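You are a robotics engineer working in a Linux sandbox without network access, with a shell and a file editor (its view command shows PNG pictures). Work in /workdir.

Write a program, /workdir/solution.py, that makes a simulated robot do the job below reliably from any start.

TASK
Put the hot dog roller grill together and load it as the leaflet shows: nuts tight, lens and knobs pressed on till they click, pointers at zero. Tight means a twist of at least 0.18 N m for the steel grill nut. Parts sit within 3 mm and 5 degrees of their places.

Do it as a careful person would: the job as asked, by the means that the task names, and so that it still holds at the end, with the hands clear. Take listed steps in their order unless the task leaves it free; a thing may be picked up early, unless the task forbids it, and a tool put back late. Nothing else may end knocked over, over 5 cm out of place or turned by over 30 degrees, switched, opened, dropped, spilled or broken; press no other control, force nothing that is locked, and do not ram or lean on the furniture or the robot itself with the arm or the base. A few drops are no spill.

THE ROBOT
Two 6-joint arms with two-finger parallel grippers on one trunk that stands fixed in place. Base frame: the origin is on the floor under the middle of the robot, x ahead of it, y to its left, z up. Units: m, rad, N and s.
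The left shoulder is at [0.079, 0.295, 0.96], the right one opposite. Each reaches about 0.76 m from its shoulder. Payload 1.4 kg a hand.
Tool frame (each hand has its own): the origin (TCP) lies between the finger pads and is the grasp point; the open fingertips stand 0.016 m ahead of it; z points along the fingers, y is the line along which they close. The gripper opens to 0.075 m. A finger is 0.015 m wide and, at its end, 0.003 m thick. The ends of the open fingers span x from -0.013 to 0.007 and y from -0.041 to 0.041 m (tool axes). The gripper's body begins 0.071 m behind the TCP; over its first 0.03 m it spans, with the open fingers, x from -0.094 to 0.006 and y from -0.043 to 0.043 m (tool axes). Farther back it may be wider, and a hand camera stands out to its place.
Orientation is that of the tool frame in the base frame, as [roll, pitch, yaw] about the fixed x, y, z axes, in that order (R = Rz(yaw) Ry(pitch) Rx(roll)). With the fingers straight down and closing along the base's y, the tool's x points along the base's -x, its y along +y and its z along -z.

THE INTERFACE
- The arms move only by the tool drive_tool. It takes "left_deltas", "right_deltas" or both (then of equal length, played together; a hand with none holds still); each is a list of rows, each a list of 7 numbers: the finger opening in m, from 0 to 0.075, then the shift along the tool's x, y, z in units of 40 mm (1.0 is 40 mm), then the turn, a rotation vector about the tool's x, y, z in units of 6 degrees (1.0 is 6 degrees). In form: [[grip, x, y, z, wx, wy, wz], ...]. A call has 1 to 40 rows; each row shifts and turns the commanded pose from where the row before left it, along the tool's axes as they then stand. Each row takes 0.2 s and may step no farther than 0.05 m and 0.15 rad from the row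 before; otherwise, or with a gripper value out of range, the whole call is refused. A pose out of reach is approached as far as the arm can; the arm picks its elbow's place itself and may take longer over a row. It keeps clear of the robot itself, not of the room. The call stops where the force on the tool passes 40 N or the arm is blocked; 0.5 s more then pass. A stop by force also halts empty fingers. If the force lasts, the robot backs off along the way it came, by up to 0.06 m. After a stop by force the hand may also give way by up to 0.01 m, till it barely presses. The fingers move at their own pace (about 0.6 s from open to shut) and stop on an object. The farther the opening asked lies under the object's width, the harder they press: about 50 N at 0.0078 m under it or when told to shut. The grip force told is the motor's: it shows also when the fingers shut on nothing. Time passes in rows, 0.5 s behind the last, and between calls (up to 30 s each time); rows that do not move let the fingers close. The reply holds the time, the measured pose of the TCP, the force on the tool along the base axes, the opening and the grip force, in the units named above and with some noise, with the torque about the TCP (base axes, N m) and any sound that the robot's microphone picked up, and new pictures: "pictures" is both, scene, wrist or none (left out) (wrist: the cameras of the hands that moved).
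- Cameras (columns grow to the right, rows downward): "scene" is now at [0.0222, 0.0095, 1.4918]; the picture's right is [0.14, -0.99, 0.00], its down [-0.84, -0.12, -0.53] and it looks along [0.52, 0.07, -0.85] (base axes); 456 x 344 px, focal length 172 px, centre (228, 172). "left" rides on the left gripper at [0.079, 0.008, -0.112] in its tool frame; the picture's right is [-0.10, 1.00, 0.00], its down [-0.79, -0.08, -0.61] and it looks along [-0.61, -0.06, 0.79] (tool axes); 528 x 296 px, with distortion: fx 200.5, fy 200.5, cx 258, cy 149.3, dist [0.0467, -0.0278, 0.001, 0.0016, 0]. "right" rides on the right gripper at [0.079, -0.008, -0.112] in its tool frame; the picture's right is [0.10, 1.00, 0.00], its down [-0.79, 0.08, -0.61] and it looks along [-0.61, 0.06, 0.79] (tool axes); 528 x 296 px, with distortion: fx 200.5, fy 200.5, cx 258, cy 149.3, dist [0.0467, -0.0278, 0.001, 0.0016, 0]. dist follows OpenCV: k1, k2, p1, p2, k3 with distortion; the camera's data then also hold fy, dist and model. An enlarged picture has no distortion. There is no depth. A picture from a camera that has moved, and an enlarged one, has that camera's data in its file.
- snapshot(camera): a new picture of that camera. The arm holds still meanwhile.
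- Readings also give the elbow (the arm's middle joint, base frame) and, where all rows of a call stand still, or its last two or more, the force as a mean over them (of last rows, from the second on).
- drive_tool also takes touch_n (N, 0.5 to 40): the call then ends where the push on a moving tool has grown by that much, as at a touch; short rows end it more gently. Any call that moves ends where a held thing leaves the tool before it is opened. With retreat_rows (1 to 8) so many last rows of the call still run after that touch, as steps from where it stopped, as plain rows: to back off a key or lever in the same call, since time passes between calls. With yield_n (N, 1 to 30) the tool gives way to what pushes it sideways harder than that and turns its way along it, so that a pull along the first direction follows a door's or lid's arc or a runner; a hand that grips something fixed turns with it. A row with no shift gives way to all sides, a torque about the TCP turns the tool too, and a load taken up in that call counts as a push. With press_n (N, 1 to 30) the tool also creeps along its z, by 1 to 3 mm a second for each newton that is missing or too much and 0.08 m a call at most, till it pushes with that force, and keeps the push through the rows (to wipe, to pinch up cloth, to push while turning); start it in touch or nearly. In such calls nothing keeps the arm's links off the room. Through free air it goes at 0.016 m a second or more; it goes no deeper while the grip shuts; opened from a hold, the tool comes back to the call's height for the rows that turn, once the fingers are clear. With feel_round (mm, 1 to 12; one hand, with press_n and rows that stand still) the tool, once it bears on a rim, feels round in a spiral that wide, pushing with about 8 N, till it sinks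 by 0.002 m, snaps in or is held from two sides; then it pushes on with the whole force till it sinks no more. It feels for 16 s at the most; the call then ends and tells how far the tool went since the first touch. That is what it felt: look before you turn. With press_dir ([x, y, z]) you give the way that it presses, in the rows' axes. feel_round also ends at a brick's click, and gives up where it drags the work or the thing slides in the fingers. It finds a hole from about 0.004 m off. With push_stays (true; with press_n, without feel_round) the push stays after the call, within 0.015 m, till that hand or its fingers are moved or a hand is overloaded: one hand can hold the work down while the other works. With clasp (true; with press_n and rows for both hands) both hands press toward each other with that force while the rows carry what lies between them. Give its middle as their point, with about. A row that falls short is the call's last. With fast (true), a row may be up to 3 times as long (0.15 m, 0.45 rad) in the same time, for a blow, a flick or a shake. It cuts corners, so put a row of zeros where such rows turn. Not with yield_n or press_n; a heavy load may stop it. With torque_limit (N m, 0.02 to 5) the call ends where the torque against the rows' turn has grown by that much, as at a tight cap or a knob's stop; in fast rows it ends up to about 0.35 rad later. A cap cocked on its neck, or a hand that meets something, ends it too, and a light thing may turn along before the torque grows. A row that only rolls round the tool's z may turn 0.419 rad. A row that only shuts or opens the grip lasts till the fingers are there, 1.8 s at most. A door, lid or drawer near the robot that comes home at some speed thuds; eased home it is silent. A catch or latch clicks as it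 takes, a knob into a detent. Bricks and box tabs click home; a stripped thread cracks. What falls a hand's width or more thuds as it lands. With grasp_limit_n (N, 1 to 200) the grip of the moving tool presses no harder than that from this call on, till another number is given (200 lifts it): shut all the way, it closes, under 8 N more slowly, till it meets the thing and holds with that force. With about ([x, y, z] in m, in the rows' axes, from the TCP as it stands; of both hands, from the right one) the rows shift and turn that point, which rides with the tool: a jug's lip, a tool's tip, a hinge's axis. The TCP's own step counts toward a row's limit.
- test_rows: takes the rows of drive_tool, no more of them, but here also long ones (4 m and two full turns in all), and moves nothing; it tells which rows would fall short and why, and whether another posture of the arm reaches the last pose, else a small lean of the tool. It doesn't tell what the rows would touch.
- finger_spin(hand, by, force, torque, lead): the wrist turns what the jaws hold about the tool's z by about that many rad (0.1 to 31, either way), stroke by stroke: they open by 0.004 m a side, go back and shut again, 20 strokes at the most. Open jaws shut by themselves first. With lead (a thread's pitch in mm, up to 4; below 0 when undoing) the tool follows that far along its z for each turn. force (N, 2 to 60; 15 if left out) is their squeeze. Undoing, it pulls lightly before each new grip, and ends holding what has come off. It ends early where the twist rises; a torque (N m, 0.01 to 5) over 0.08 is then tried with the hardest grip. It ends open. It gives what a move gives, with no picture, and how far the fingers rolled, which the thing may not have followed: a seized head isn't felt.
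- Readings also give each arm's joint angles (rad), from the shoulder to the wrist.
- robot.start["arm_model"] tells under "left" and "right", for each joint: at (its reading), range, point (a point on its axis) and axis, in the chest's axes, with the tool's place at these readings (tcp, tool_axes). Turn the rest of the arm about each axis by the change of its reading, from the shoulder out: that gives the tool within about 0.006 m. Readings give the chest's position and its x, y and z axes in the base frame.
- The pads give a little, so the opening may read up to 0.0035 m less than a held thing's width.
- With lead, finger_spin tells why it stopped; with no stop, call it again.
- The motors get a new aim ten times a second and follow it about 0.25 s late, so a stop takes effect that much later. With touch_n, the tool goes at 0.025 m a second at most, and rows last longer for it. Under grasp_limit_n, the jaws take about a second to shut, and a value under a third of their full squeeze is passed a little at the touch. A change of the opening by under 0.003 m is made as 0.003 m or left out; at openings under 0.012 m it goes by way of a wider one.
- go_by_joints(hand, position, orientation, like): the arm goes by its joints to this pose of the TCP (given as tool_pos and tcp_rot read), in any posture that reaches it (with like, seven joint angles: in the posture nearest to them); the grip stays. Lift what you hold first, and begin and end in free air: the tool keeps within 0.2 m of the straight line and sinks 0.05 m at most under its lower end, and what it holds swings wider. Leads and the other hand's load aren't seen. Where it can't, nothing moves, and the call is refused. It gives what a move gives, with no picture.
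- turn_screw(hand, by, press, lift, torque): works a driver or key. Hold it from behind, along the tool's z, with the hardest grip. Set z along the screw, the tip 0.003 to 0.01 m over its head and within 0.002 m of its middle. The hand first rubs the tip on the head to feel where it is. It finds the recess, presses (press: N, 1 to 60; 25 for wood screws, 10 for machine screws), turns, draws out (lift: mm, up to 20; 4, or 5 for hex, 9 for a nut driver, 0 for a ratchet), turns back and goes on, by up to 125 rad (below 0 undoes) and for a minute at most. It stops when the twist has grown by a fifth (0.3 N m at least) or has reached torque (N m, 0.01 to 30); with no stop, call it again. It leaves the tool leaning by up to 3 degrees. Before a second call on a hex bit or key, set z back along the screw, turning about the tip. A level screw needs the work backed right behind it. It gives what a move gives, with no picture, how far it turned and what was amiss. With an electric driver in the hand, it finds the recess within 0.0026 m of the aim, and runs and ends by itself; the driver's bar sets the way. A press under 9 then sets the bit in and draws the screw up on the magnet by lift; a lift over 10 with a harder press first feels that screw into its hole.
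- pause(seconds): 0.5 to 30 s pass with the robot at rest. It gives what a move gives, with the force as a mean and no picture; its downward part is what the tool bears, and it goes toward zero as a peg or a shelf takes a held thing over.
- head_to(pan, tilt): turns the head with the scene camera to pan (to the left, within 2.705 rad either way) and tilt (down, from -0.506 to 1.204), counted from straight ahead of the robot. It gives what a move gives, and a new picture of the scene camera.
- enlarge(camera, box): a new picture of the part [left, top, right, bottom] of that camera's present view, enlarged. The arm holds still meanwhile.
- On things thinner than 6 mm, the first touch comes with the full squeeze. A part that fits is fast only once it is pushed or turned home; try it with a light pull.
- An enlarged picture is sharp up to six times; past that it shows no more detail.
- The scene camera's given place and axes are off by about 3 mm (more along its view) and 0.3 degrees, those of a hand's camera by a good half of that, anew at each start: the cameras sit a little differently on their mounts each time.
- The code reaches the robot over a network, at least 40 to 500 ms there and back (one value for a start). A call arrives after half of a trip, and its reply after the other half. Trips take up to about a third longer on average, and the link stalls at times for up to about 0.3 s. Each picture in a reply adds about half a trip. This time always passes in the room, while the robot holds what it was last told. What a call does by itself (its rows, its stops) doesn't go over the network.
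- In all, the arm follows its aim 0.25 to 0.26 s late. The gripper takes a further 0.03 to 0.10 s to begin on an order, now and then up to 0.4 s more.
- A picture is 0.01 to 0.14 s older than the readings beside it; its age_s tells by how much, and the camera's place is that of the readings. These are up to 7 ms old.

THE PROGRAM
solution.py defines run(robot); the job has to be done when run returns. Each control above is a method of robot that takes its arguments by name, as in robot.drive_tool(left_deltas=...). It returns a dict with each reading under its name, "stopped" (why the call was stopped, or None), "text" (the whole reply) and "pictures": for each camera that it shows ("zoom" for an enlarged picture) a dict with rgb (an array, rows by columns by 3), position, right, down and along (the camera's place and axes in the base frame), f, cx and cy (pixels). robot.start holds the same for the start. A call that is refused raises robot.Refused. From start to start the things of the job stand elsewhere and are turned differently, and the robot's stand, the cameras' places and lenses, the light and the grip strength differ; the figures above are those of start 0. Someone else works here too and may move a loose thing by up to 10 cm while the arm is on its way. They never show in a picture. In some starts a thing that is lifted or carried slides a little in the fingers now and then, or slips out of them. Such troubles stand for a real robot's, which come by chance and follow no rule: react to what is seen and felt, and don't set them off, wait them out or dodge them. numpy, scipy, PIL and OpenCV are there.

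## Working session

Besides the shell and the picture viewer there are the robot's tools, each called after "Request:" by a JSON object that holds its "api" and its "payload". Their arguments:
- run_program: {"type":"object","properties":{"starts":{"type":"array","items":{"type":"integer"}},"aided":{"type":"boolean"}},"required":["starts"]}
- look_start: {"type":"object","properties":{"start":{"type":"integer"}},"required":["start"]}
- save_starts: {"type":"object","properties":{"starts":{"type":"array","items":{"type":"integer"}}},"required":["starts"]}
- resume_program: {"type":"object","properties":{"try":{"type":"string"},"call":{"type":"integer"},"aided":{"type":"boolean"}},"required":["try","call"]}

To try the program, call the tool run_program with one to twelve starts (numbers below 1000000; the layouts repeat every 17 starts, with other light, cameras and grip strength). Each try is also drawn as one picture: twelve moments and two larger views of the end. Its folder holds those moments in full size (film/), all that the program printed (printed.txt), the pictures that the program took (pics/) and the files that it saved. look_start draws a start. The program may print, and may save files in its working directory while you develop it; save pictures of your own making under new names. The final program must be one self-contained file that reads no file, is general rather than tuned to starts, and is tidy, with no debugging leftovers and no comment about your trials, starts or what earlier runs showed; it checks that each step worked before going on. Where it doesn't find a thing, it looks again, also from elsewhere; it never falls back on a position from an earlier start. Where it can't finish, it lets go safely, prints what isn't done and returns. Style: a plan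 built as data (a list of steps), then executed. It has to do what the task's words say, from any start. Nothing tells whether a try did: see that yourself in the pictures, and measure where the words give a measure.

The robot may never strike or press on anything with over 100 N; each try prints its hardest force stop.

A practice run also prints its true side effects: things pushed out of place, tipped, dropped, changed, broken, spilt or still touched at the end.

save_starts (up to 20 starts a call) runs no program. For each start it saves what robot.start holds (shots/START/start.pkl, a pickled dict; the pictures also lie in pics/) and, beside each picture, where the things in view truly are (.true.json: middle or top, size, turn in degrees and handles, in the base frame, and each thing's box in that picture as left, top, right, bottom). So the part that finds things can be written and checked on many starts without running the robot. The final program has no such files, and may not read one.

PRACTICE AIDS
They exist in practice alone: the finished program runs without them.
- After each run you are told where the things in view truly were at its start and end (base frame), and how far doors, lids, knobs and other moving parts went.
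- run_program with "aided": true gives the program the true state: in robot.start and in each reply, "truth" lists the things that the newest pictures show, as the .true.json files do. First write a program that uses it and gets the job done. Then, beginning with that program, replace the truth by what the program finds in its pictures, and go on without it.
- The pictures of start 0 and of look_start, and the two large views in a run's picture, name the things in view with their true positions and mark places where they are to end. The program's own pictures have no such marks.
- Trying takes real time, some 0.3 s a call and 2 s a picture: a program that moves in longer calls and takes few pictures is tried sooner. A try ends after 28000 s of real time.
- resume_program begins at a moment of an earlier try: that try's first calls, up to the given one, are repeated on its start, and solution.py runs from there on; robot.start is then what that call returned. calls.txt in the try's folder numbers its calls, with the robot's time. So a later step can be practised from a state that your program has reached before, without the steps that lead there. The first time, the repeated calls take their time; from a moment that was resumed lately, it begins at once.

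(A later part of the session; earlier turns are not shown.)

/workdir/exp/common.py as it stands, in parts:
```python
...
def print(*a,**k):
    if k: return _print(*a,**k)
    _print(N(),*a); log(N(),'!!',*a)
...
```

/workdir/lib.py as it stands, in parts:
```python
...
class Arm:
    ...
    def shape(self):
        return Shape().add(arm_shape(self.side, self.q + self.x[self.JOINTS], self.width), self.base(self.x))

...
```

Request:
{"api": "run_program", "payload": {"starts": [89,96,86,90]}}

```text
start 89: the program ran to its end; ended at 2146 s after 1244 calls; force stops 0; side effects: none; picture: runs/040_start89/film.png
truly, at the start (base frame, m): roller grill middle [0.569, -0.035, 0.795], turned -90.0 degrees; black drip pan middle [0.674, -0.335, 0.748], turned 98.0 degrees; grill roller middle [0.494, 0.4, 0.76], turned 0.0 degrees; grill roller middle [0.494, 0.35, 0.76], turned 0.0 degrees; grill roller middle [0.495, 0.3, 0.76], turned 0.0 degrees; grill roller middle [0.495, 0.25, 0.76], turned 0.0 degrees; grill roller middle [0.495, 0.198, 0.76], turned 0.0 degrees; axle cover middle [0.638, 0.28, 0.746], turned 0.0 degrees; axle cover middle [0.731, 0.283, 0.746], turned 1.0 degrees; splash guard middle [0.474, -0.455, 0.782], turned 2.0 degrees; smoked wiener middle [0.452, -0.216, 0.756], turned 1.0 degrees; smoked wiener middle [0.453, -0.266, 0.756], turned 1.0 degrees; smoked wiener middle [0.454, -0.319, 0.756], turned 1.0 degrees; smoked wiener middle [0.455, -0.366, 0.756], turned 1.0 degrees; steel grill nut middle [0.437, 0.143, 0.749], turned -72.0 degrees; grill knob middle [0.404, 0.063, 0.751], turned -59.0 degrees
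truly, at the end (base frame, m): roller grill middle [0.569, -0.035, 0.795], turned -90.0 degrees; black drip pan middle [0.596, -0.037, 0.793], turned 89.0 degrees; grill roller middle [0.626, -0.035, 0.816], turned -90.0 degrees; grill roller middle [0.565, -0.036, 0.816], turned -90.0 degrees; grill roller middle [0.596, -0.035, 0.816], turned -90.0 degrees; grill roller middle [0.536, -0.035, 0.816], turned -90.0 degrees; grill roller middle [0.656, -0.036, 0.816], turned -90.0 degrees; axle cover middle [0.597, 0.077, 0.831], turned 91.0 degrees; axle cover middle [0.595, -0.148, 0.831], turned 90.0 degrees; splash guard middle [0.509, -0.036, 0.825], turned 90.0 degrees; smoked wiener middle [0.641, -0.036, 0.83], turned 90.0 degrees; smoked wiener middle [0.55, -0.037, 0.83], turned 90.0 degrees; smoked wiener middle [0.581, -0.036, 0.83], turned 90.0 degrees; smoked wiener middle [0.611, -0.036, 0.83], turned 90.0 degrees; steel grill nut middle [0.596, 0.077, 0.846], turned -145.0 degrees; grill knob middle [0.482, 0.02, 0.796], turned -88.0 degrees
right axle cover: the axle cover isn't where it was
The grill is put together and loaded.

start 96: the program ran to its end; ended at 1869 s after 1173 calls; force stops 0; side effects: none; picture: runs/040_start96/film.png
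truly, at the start (base frame, m): roller grill middle [0.57, 0.015, 0.795], turned -90.0 degrees; black drip pan middle [0.689, -0.293, 0.748], turned -166.0 degrees; grill roller middle [0.481, 0.425, 0.76], turned 1.0 degrees; grill roller middle [0.482, 0.375, 0.76], turned 1.0 degrees; grill roller middle [0.483, 0.325, 0.76], turned 1.0 degrees; grill roller middle [0.484, 0.275, 0.76], turned 1.0 degrees; grill roller middle [0.486, 0.223, 0.76], turned 1.0 degrees; axle cover middle [0.633, 0.302, 0.746], turned 3.0 degrees; axle cover middle [0.71, 0.345, 0.746], turned 179.0 degrees; splash guard middle [0.483, -0.403, 0.782], turned 11.0 degrees; smoked wiener middle [0.465, -0.159, 0.756], turned -3.0 degrees; smoked wiener middle [0.462, -0.209, 0.756], turned -3.0 degrees; smoked wiener middle [0.459, -0.262, 0.756], turned -3.0 degrees; smoked wiener middle [0.456, -0.308, 0.756], turned -3.0 degrees; steel grill nut middle [0.408, 0.158, 0.749], turned 178.0 degrees; grill knob middle [0.387, 0.103, 0.751], turned -4.0 degrees
truly, at the end (base frame, m): roller grill middle [0.569, 0.015, 0.795], turned -90.0 degrees; black drip pan middle [0.595, 0.014, 0.793], turned -90.0 degrees; grill roller middle [0.656, 0.016, 0.816], turned -90.0 degrees; grill roller middle [0.536, 0.015, 0.816], turned -90.0 degrees; grill roller middle [0.625, 0.016, 0.816], turned -90.0 degrees; grill roller middle [0.596, 0.015, 0.816], turned -90.0 degrees; grill roller middle [0.566, 0.015, 0.816], turned -90.0 degrees; axle cover middle [0.595, 0.127, 0.831], turned 91.0 degrees; axle cover middle [0.596, -0.097, 0.831], turned 91.0 degrees; splash guard middle [0.511, 0.015, 0.825], turned 90.0 degrees; smoked wiener middle [0.641, 0.016, 0.83], turned -90.0 degrees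; smoked wiener middle [0.61, 0.014, 0.83], turned 90.0 degrees; smoked wiener middle [0.581, 0.014, 0.83], turned 90.0 degrees; smoked wiener middle [0.551, 0.013, 0.83], turned 90.0 degrees; steel grill nut middle [0.596, -0.097, 0.846], turned 107.0 degrees; grill knob middle [0.482, 0.07, 0.796], turned -91.0 degrees
roller 5: the roller isn't where it was
right knob: stopped in row 15 (right hand): the held thing left the tool; the commanded pose is now the measured one
wiener 3: stopped in row 16 (right hand): the held thing left the tool; the commanded pose is now the measured one
wiener 3: stopped in row 5 (right hand): the held thing left the tool; the commanded pose is now the measured one
wiener 4: stopped in row 5 (right hand): the held thing left the tool; the commanded pose is now the measured one
The grill is put together and loaded.

start 86: the program ran to its end; ended at 1694 s after 1038 calls; force stops 0; side effects: none; picture: runs/040_start86/film.png
truly, at the start (base frame, m): roller grill middle [0.557, 0.015, 0.795], turned -90.0 degrees; black drip pan middle [0.757, -0.343, 0.748], turned -18.0 degrees; grill roller middle [0.477, 0.406, 0.76], turned -2.0 degrees; grill roller middle [0.475, 0.356, 0.76], turned -2.0 degrees; grill roller middle [0.473, 0.306, 0.76], turned -2.0 degrees; grill roller middle [0.471, 0.256, 0.76], turned -2.0 degrees; grill roller middle [0.469, 0.205, 0.76], turned -2.0 degrees; axle cover middle [0.647, 0.318, 0.746], turned -18.0 degrees; axle cover middle [0.747, 0.367, 0.746], turned -3.0 degrees; splash guard middle [0.495, -0.408, 0.782], turned 0.0 degrees; smoked wiener middle [0.471, -0.18, 0.756], turned 0.0 degrees; smoked wiener middle [0.472, -0.23, 0.756], turned 0.0 degrees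; smoked wiener middle [0.472, -0.283, 0.756], turned 0.0 degrees; smoked wiener middle [0.472, -0.33, 0.756], turned 0.0 degrees; steel grill nut middle [0.399, 0.141, 0.749], turned 66.0 degrees; grill knob middle [0.406, 0.085, 0.751], turned 177.0 degrees
truly, at the end (base frame, m): roller grill middle [0.557, 0.015, 0.795], turned -91.0 degrees; black drip pan middle [0.584, 0.014, 0.793], turned 88.0 degrees; grill roller middle [0.645, 0.014, 0.816], turned -91.0 degrees; grill roller middle [0.523, 0.015, 0.816], turned -90.0 degrees; grill roller middle [0.585, 0.015, 0.816], turned -91.0 degrees; grill roller middle [0.614, 0.015, 0.816], turned -90.0 degrees; grill roller middle [0.553, 0.014, 0.816], turned -91.0 degrees; axle cover middle [0.584, 0.128, 0.831], turned -90.0 degrees; axle cover middle [0.584, -0.098, 0.831], turned -90.0 degrees; splash guard middle [0.498, 0.015, 0.825], turned 90.0 degrees; smoked wiener middle [0.538, 0.014, 0.83], turned 90.0 degrees; smoked wiener middle [0.569, 0.013, 0.83], turned -91.0 degrees; smoked wiener middle [0.599, 0.015, 0.83], turned 90.0 degrees; smoked wiener middle [0.629, 0.013, 0.83], turned 90.0 degrees; steel grill nut middle [0.585, 0.127, 0.846], turned 3.0 degrees; grill knob middle [0.47, 0.071, 0.796], turned -90.0 degrees
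roller 5: stopped in row 6 (left hand): the held thing left the tool; the commanded pose is now the measured one
wiener 1: stopped in row 8 (right hand): the held thing left the tool; the commanded pose is now the measured one
wiener 1: stopped in row 10 (right hand): the held thing left the tool; the commanded pose is now the measured one
wiener 3: stopped in row 6 (right hand): the held thing left the tool; the commanded pose is now the measured one
The grill is put together and loaded.

start 90: the program ran to its end; ended at 1439 s after 953 calls; force stops 0; side effects: none; picture: runs/040_start90/film.png
truly, at the start (base frame, m): roller grill middle [0.42, -0.335, 0.795], turned -90.0 degrees; black drip pan middle [0.585, -0.667, 0.748], turned -57.0 degrees; grill roller middle [0.337, 0.062, 0.76], turned 3.0 degrees; grill roller middle [0.339, 0.012, 0.76], turned 3.0 degrees; grill roller middle [0.342, -0.038, 0.76], turned 3.0 degrees; grill roller middle [0.344, -0.088, 0.76], turned 3.0 degrees; grill roller middle [0.347, -0.14, 0.76], turned 3.0 degrees; axle cover middle [0.515, -0.03, 0.746], turned 3.0 degrees; axle cover middle [0.645, 0.036, 0.746], turned 152.0 degrees; splash guard middle [0.378, -0.766, 0.782], turned 3.0 degrees; smoked wiener middle [0.384, -0.512, 0.756], turned -5.0 degrees; smoked wiener middle [0.379, -0.561, 0.756], turned -5.0 degrees; smoked wiener middle [0.374, -0.614, 0.756], turned -5.0 degrees; smoked wiener middle [0.37, -0.661, 0.756], turned -5.0 degrees; steel grill nut middle [0.241, -0.194, 0.749], turned -99.0 degrees; grill knob middle [0.242, -0.271, 0.751], turned 107.0 degrees
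truly, at the end (base frame, m): roller grill middle [0.42, -0.335, 0.795], turned -90.0 degrees; black drip pan middle [0.447, -0.335, 0.793], turned -90.0 degrees; grill roller middle [0.385, -0.336, 0.816], turned -90.0 degrees; grill roller middle [0.416, -0.335, 0.816], turned -90.0 degrees; grill roller middle [0.447, -0.335, 0.816], turned -90.0 degrees; grill roller middle [0.476, -0.335, 0.816], turned -90.0 degrees; grill roller middle [0.507, -0.336, 0.816], turned -90.0 degrees; axle cover middle [0.446, -0.223, 0.831], turned -90.0 degrees; axle cover middle [0.445, -0.447, 0.831], turned 90.0 degrees; splash guard middle [0.36, -0.334, 0.825], turned -90.0 degrees; smoked wiener middle [0.401, -0.334, 0.83], turned -90.0 degrees; smoked wiener middle [0.491, -0.335, 0.83], turned -90.0 degrees; smoked wiener middle [0.461, -0.335, 0.83], turned -90.0 degrees; smoked wiener middle [0.431, -0.336, 0.83], turned -90.0 degrees; steel grill nut middle [0.446, -0.447, 0.846], turned -105.0 degrees; grill knob middle [0.332, -0.39, 0.796], turned -90.0 degrees
right axle cover: the axle cover isn't where it was
splash guard: the splash guard doesn't go into its place
splash guard: the splash guard doesn't go into its place
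splash guard: the splash guard doesn't go into its place
wiener 3: stopped in row 5 (right hand): the held thing left the tool; the commanded pose is now the measured one
The grill is put together and loaded.
```

View /workdir/runs/040_start89/film.png

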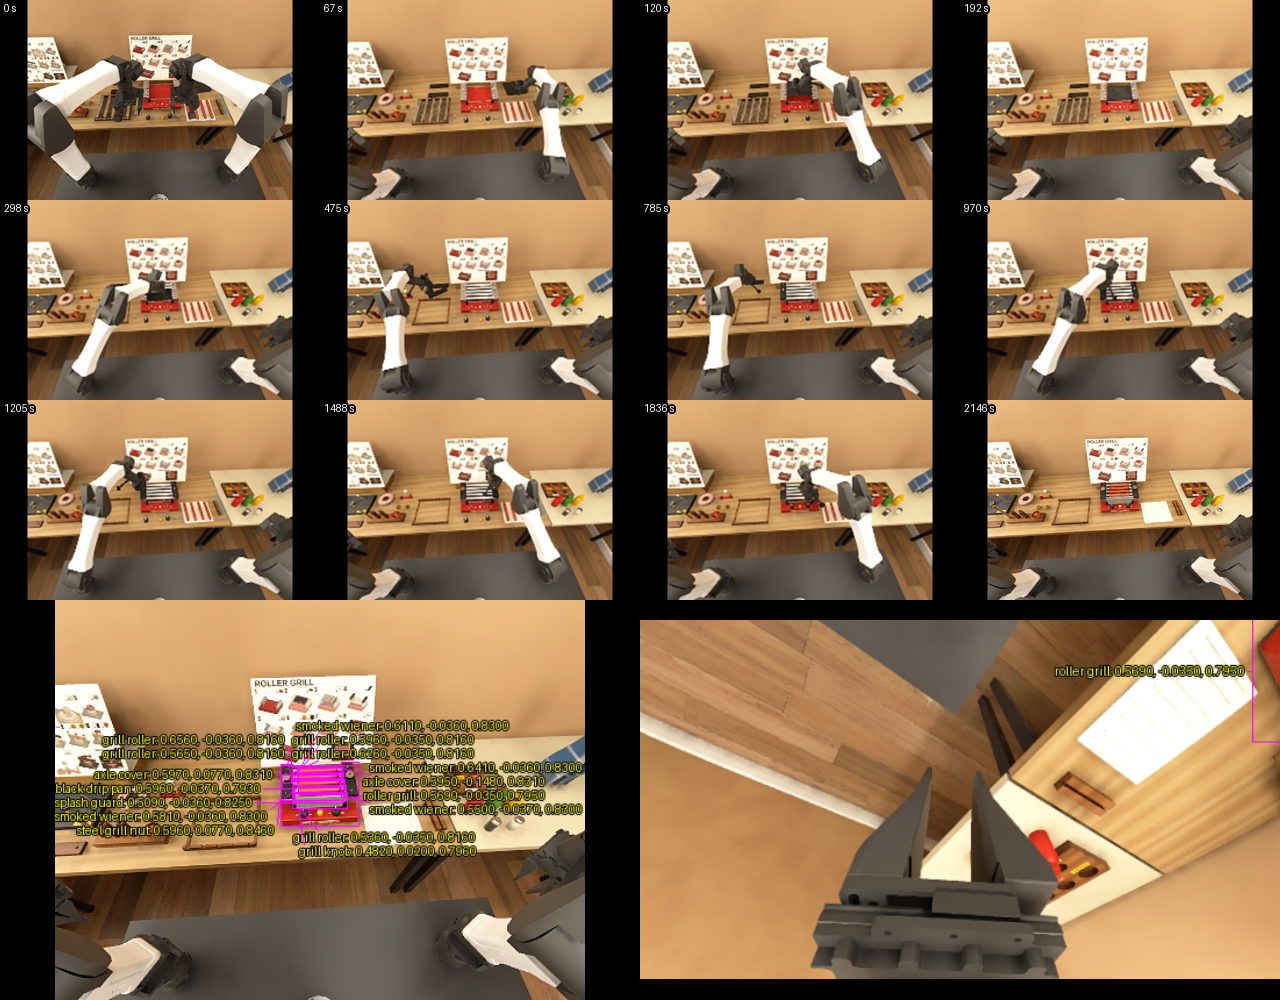

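```bash
cd /workdir; ls runs/040_start89 runs/040_start89/film; ls runs/040_start89/pics | tail -4; cat runs/040_start89/printed.txt
```

```text
runs/040_start89:
calls.txt
film
film.png
pics
printed.txt
solution.py

runs/040_start89/film:
00_0s.png
01_67s.png
02_120s.png
03_192s.png
04_298s.png
05_475s.png
06_785s.png
07_970s.png
08_1205s.png
09_1488s.png
10_1836s.png
11_2146s.png
993_zoom.json
993_zoom.png
994_zoom.json
994_zoom.png
right axle cover: the axle cover isn't where it was
The grill is put together and loaded.
```

```bash
cd /workdir; cat > endviews.py <<'EOF'
import sys,glob,json,cv2,numpy as np
ims=[]
for d in sys.argv[1:]:
    fs=sorted(glob.glob(f'runs/{d}/pics/*_zoom.png'),key=lambda f:int(f.split('/')[-1].split('_')[0])); im=cv2.imread(fs[-1]); print(d,fs[-1],im.shape)
    im=(255*(im/255.)**.75).astype(np.uint8); s=min(760/im.shape[1],600/im.shape[0]); im=cv2.resize(im,None,fx=s,fy=s,interpolation=cv2.INTER_CUBIC)
    o=np.zeros((600,760,3),np.uint8); o[:im.shape[0],:im.shape[1]]=im[:600,:760]; cv2.putText(o,d,(5,20),0,.6,(255,255,0),2); ims.append(o)
while len(ims)%2: ims.append(0*ims[0])
cv2.imwrite('v/end.png',np.vstack([np.hstack(ims[i:i+2]) for i in range(0,len(ims),2)]))
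EOF
python3 endviews.py 040_start89 040_start96 040_start86 040_start90; for s in 89 96 86 90; do echo $s; grep -ci "click" runs/040_start$s/calls.txt; grep -i "thud" runs/040_start$s/calls.txt | cut -c1-160; done; sed -n 1,5p runs/040_start89/calls.txt | cut -c1-200
```

```text
040_start89 runs/040_start89/pics/1307_zoom.png (344, 456, 3)
040_start96 runs/040_start96/pics/1234_zoom.png (344, 456, 3)
040_start86 runs/040_start86/pics/1097_zoom.png (344, 456, 3)
040_start90 runs/040_start90/pics/1007_zoom.png (344, 456, 3)
89
0
96
0
86
0
90
0
1 3.8 s drive_tool
2 7.7 s drive_tool
3 8.9 s head_to
4 9.2 s enlarge
5 14.5 s head_to
```

View /workdir/v/end.png

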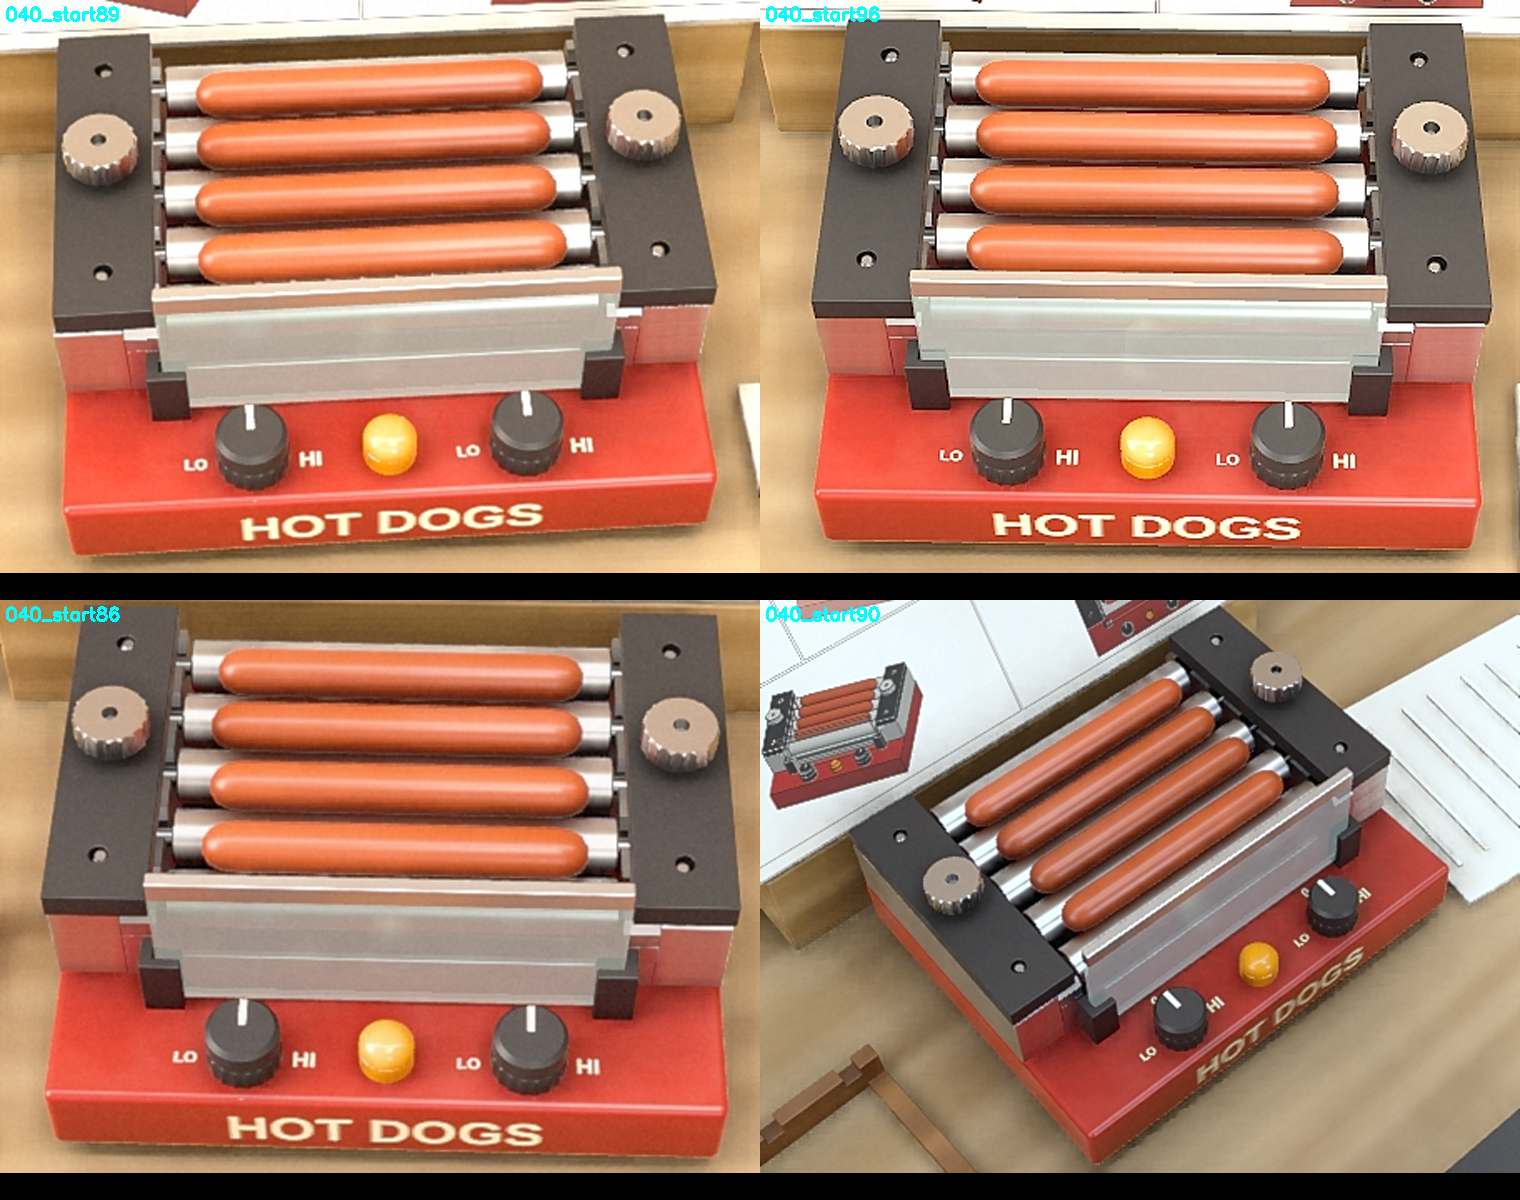

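Request:
{"api": "run_program", "payload": {"starts": [95,97,93,99]}}

```text
start 95: the program ran to its end; ended at 1907 s after 1021 calls; force stops 0; side effects: none; picture: runs/041_start95/film.png
truly, at the start (base frame, m): roller grill middle [0.57, 0.015, 0.795], turned -90.0 degrees; black drip pan middle [0.734, -0.371, 0.748], turned 57.0 degrees; grill roller middle [0.49, 0.433, 0.76], turned -6.0 degrees; grill roller middle [0.484, 0.383, 0.76], turned -6.0 degrees; grill roller middle [0.479, 0.333, 0.76], turned -6.0 degrees; grill roller middle [0.473, 0.284, 0.76], turned -6.0 degrees; grill roller middle [0.468, 0.232, 0.76], turned -6.0 degrees; axle cover middle [0.701, 0.451, 0.746], turned -71.0 degrees; axle cover middle [0.7, 0.307, 0.746], turned -123.0 degrees; splash guard middle [0.478, -0.39, 0.782], turned -4.0 degrees; smoked wiener middle [0.485, -0.169, 0.756], turned -1.0 degrees; smoked wiener middle [0.484, -0.219, 0.756], turned -1.0 degrees; smoked wiener middle [0.483, -0.272, 0.756], turned -1.0 degrees; smoked wiener middle [0.483, -0.319, 0.756], turned -1.0 degrees; steel grill nut middle [0.363, 0.164, 0.749], turned -26.0 degrees; grill knob middle [0.43, 0.023, 0.751], turned -82.0 degrees
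truly, at the end (base frame, m): roller grill middle [0.569, 0.015, 0.795], turned -90.0 degrees; black drip pan middle [0.595, 0.014, 0.793], turned 90.0 degrees; grill roller middle [0.656, 0.014, 0.816], turned -90.0 degrees; grill roller middle [0.535, 0.014, 0.816], turned -90.0 degrees; grill roller middle [0.566, 0.014, 0.816], turned -90.0 degrees; grill roller middle [0.596, 0.016, 0.816], turned -90.0 degrees; grill roller middle [0.625, 0.016, 0.816], turned -90.0 degrees; axle cover middle [0.596, 0.127, 0.831], turned -89.0 degrees; axle cover middle [0.595, -0.097, 0.831], turned -90.0 degrees; splash guard middle [0.51, 0.016, 0.825], turned 90.0 degrees; smoked wiener middle [0.641, 0.013, 0.83], turned 90.0 degrees; smoked wiener middle [0.611, 0.013, 0.83], turned 90.0 degrees; smoked wiener middle [0.581, 0.014, 0.83], turned 90.0 degrees; smoked wiener middle [0.551, 0.014, 0.83], turned 90.0 degrees; steel grill nut middle [0.596, -0.097, 0.846], turned -109.0 degrees; grill knob middle [0.482, 0.07, 0.796], turned -87.0 degrees
The grill is put together and loaded.

start 97: the program ran to its end; ended at 1874 s after 1120 calls; force stops 0; side effects: none; picture: runs/041_start97/film.png
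truly, at the start (base frame, m): roller grill middle [0.57, 0.115, 0.795], turned -90.0 degrees; black drip pan middle [0.678, -0.215, 0.748], turned -164.0 degrees; grill roller middle [0.489, 0.483, 0.76], turned -1.0 degrees; grill roller middle [0.489, 0.433, 0.76], turned -1.0 degrees; grill roller middle [0.488, 0.383, 0.76], turned -1.0 degrees; grill roller middle [0.488, 0.333, 0.76], turned -1.0 degrees; grill roller middle [0.487, 0.282, 0.76], turned -1.0 degrees; axle cover middle [0.752, 0.513, 0.746], turned -137.0 degrees; axle cover middle [0.438, 0.564, 0.746], turned -93.0 degrees; splash guard middle [0.449, -0.303, 0.782], turned -3.0 degrees; smoked wiener middle [0.459, -0.073, 0.756], turned -5.0 degrees; smoked wiener middle [0.455, -0.123, 0.756], turned -5.0 degrees; smoked wiener middle [0.45, -0.175, 0.756], turned -5.0 degrees; smoked wiener middle [0.447, -0.222, 0.756], turned -5.0 degrees; steel grill nut middle [0.385, 0.228, 0.749], turned -11.0 degrees; grill knob middle [0.39, 0.169, 0.751], turned -60.0 degrees
truly, at the end (base frame, m): roller grill middle [0.57, 0.115, 0.795], turned -90.0 degrees; black drip pan middle [0.596, 0.116, 0.793], turned -91.0 degrees; grill roller middle [0.566, 0.114, 0.816], turned -90.0 degrees; grill roller middle [0.596, 0.115, 0.816], turned -90.0 degrees; grill roller middle [0.627, 0.115, 0.816], turned -90.0 degrees; grill roller middle [0.657, 0.115, 0.816], turned -90.0 degrees; grill roller middle [0.535, 0.115, 0.816], turned -90.0 degrees; axle cover middle [0.597, 0.003, 0.831], turned -89.0 degrees; axle cover middle [0.595, 0.227, 0.831], turned -90.0 degrees; splash guard middle [0.51, 0.114, 0.825], turned 90.0 degrees; smoked wiener middle [0.642, 0.116, 0.83], turned -90.0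 degrees; smoked wiener middle [0.612, 0.116, 0.83], turned -90.0 degrees; smoked wiener middle [0.581, 0.115, 0.83], turned -90.0 degrees; smoked wiener middle [0.551, 0.114, 0.83], turned 90.0 degrees; steel grill nut middle [0.596, 0.003, 0.846], turned -118.0 degrees; grill knob middle [0.482, 0.17, 0.796], turned -91.0 degrees
The grill is put together and loaded.

start 93: the program ran to its end; ended at 1827 s after 1016 calls; force stops 0; side effects: none; picture: runs/041_start93/film.png
truly, at the start (base frame, m): roller grill middle [0.549, 0.027, 0.795], turned -89.0 degrees; black drip pan middle [0.752, -0.342, 0.748], turned -168.0 degrees; grill roller middle [0.498, 0.423, 0.76], turned -2.0 degrees; grill roller middle [0.497, 0.373, 0.76], turned -2.0 degrees; grill roller middle [0.495, 0.323, 0.76], turned -2.0 degrees; grill roller middle [0.494, 0.273, 0.76], turned -2.0 degrees; grill roller middle [0.492, 0.221, 0.76], turned -2.0 degrees; axle cover middle [0.671, 0.334, 0.746], turned -7.0 degrees; axle cover middle [0.748, 0.289, 0.746], turned -175.0 degrees; splash guard middle [0.507, -0.401, 0.782], turned -11.0 degrees; smoked wiener middle [0.499, -0.177, 0.756], turned 1.0 degrees; smoked wiener middle [0.501, -0.227, 0.756], turned 1.0 degrees; smoked wiener middle [0.502, -0.28, 0.756], turned 1.0 degrees; smoked wiener middle [0.503, -0.327, 0.756], turned 1.0 degrees; steel grill nut middle [0.383, 0.143, 0.749], turned -79.0 degrees; grill knob middle [0.385, 0.033, 0.751], turned 146.0 degrees
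truly, at the end (base frame, m): roller grill middle [0.549, 0.027, 0.795], turned -89.0 degrees; black drip pan middle [0.574, 0.026, 0.793], turned -89.0 degrees; grill roller middle [0.515, 0.026, 0.816], turned -89.0 degrees; grill roller middle [0.546, 0.026, 0.816], turned -89.0 degrees; grill roller middle [0.636, 0.029, 0.816], turned -89.0 degrees; grill roller middle [0.605, 0.028, 0.816], turned -89.0 degrees; grill roller middle [0.576, 0.027, 0.816], turned -88.0 degrees; axle cover middle [0.572, 0.139, 0.831], turned -88.0 degrees; axle cover middle [0.579, -0.085, 0.831], turned -88.0 degrees; splash guard middle [0.489, 0.025, 0.825], turned 91.0 degrees; smoked wiener middle [0.621, 0.028, 0.83], turned 91.0 degrees; smoked wiener middle [0.591, 0.027, 0.83], turned 91.0 degrees; smoked wiener middle [0.53, 0.026, 0.83], turned 91.0 degrees; smoked wiener middle [0.561, 0.026, 0.83], turned 91.0 degrees; steel grill nut middle [0.578, -0.085, 0.846], turned -161.0 degrees; grill knob middle [0.463, -0.031, 0.796], turned -88.0 degrees
right knob: the knob sits 0.7 mm and 4.9 degrees off
The grill is put together and loaded.

start 99: the program ran to its end; ended at 1805 s after 1055 calls; force stops 0; side effects: none; picture: runs/041_start99/film.png
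truly, at the start (base frame, m): roller grill middle [0.57, 0.015, 0.795], turned -90.0 degrees; black drip pan middle [0.702, -0.302, 0.748], turned -61.0 degrees; grill roller middle [0.493, 0.412, 0.76], turned 1.0 degrees; grill roller middle [0.495, 0.362, 0.76], turned 1.0 degrees; grill roller middle [0.496, 0.312, 0.76], turned 1.0 degrees; grill roller middle [0.497, 0.262, 0.76], turned 1.0 degrees; grill roller middle [0.498, 0.211, 0.76], turned 1.0 degrees; axle cover middle [0.645, 0.28, 0.746], turned 4.0 degrees; axle cover middle [0.72, 0.344, 0.746], turned -168.0 degrees; splash guard middle [0.491, -0.392, 0.782], turned 3.0 degrees; smoked wiener middle [0.468, -0.174, 0.756], turned 0.0 degrees; smoked wiener middle [0.468, -0.224, 0.756], turned 0.0 degrees; smoked wiener middle [0.468, -0.277, 0.756], turned 0.0 degrees; smoked wiener middle [0.468, -0.324, 0.756], turned 0.0 degrees; steel grill nut middle [0.427, 0.134, 0.749], turned -52.0 degrees; grill knob middle [0.419, 0.033, 0.751], turned -168.0 degrees
truly, at the end (base frame, m): roller grill middle [0.569, 0.015, 0.795], turned -90.0 degrees; black drip pan middle [0.595, 0.015, 0.793], turned 91.0 degrees; grill roller middle [0.536, 0.015, 0.816], turned -90.0 degrees; grill roller middle [0.625, 0.015, 0.816], turned -90.0 degrees; grill roller middle [0.657, 0.014, 0.816], turned -90.0 degrees; grill roller middle [0.595, 0.016, 0.816], turned -90.0 degrees; grill roller middle [0.566, 0.014, 0.816], turned -90.0 degrees; axle cover middle [0.595, 0.127, 0.831], turned 91.0 degrees; axle cover middle [0.596, -0.097, 0.831], turned -90.0 degrees; splash guard middle [0.51, 0.015, 0.825], turned 90.0 degrees; smoked wiener middle [0.641, 0.013, 0.829], turned 90.0 degrees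; smoked wiener middle [0.611, 0.014, 0.83], turned 90.0 degrees; smoked wiener middle [0.581, 0.014, 0.831], turned 90.0 degrees; smoked wiener middle [0.551, 0.014, 0.83], turned 90.0 degrees; steel grill nut middle [0.596, 0.127, 0.846], turned -22.0 degrees; grill knob middle [0.482, -0.04, 0.796], turned -92.0 degrees
The grill is put together and loaded.
```

```bash
cd /workdir; python3 endviews.py 041_start95 041_start97 041_start93 041_start99; cmp lib.py solution.py && cmp solution.py runs/041_start99/solution.py && cmp solution.py runs/040_start89/solution.py && echo "same file"; grep -n "def press" -A42 src/j_job.py; grep -n -i "trial\|start [0-9]\|earlier run\|debug\|TODO" solution.py
```

```text
041_start95 runs/041_start95/pics/1080_zoom.png (344, 456, 3)
041_start97 runs/041_start97/pics/1178_zoom.png (344, 456, 3)
041_start93 runs/041_start93/pics/1074_zoom.png (344, 456, 3)
041_start99 runs/041_start99/pics/1112_zoom.png (344, 456, 3)
same file
627:    def press(self, step, thing):
628-        """Press a part onto its post with the shut fingertips until it snaps, unless it has done so as it went on."""
629-        if thing.fast:
630-            return
631-        home, thing.placed, thing.astray = self.home(step), False, True
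632-        top = apply(home, (0, 0, np.concatenate(thing.kind.shape.corners)[:, 2].max() + thing.kind.proud * MM))
633-        plan = least(plan_press(self.scene, arm, thing, top) for arm in self.arms)
634-        if not plan:
635-            raise Trouble(f"no hand can press the {thing.kind.name} on")
636-        arm, tool = plan.arm, plan.tool
637-        self.calibrate(arm)
638-        arm.opening = 0
639-        self.travel_to(arm, arm.above(tool, 0.025))
640-        self.see_grill(arm, arm.view(padded(top, 0.07)))
641-        arm.settle(arm.above(tool, 0.006), 1, 2.5, 1.5, 4)
642-        arm.sounds = ""
643-        for _ in range(4):
644-            miss = arm.move(tool, 0.005, push=-3 * EZ)
645-            if norm(miss[:2]) < 2 * MM:
646-                break
647-            arm.correct(miss * SIDEWAYS, 1)
648-            arm.move(arm.above(tool, 0.008))
649-        for push in self.SNAP_PUSHES:
650-            miss = arm.move(tool, 0.005, push=-push * EZ)
651-            if arm.heard_snap() or norm(miss[:2]) > 0.008:
652-                break
653-            arm.correct(miss * SIDEWAYS, 0.5)
654-        arm.move(tool, 0.012)
655-        arm.move(arm.above(tool, 0.035))
656-        if not arm.heard_snap():
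657-            self.scene.vain.append(tool)
658-            raise Trouble(f"the {thing.kind.name} hasn't clicked")
659-        self.check(arm, thing, home)
660-        thing.placed, thing.astray, thing.fast = True, False, True
661-
662-    # -- after a mishap
663-
664-    def lift_off(self, arm, opening):
665-        """Stop pushing, set the fingers and raise the hand."""
666-        with suppress(Trouble):
667-            arm.relax()
668-        arm.jaws(opening, **{"grasp_limit_n": 200} if opening else {})
669-        arm.move(arm.above(arm.tool(), 0.035), 0.008)
```

View /workdir/v/end.png

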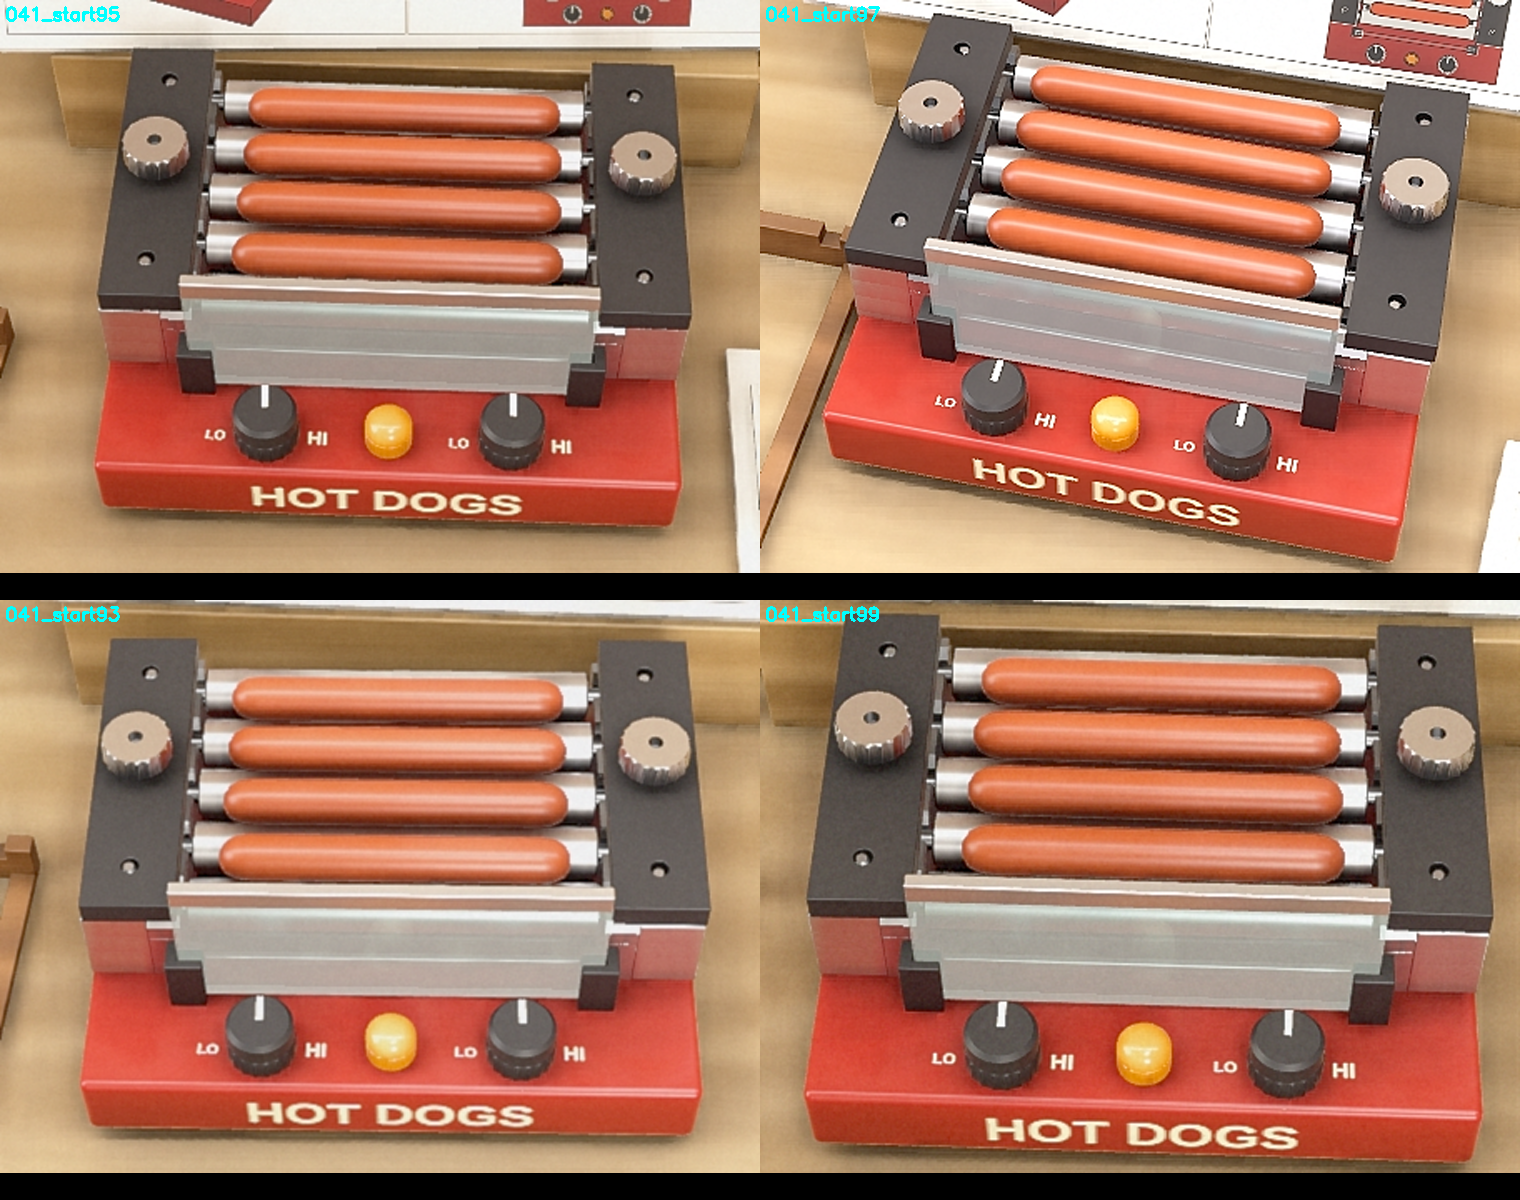

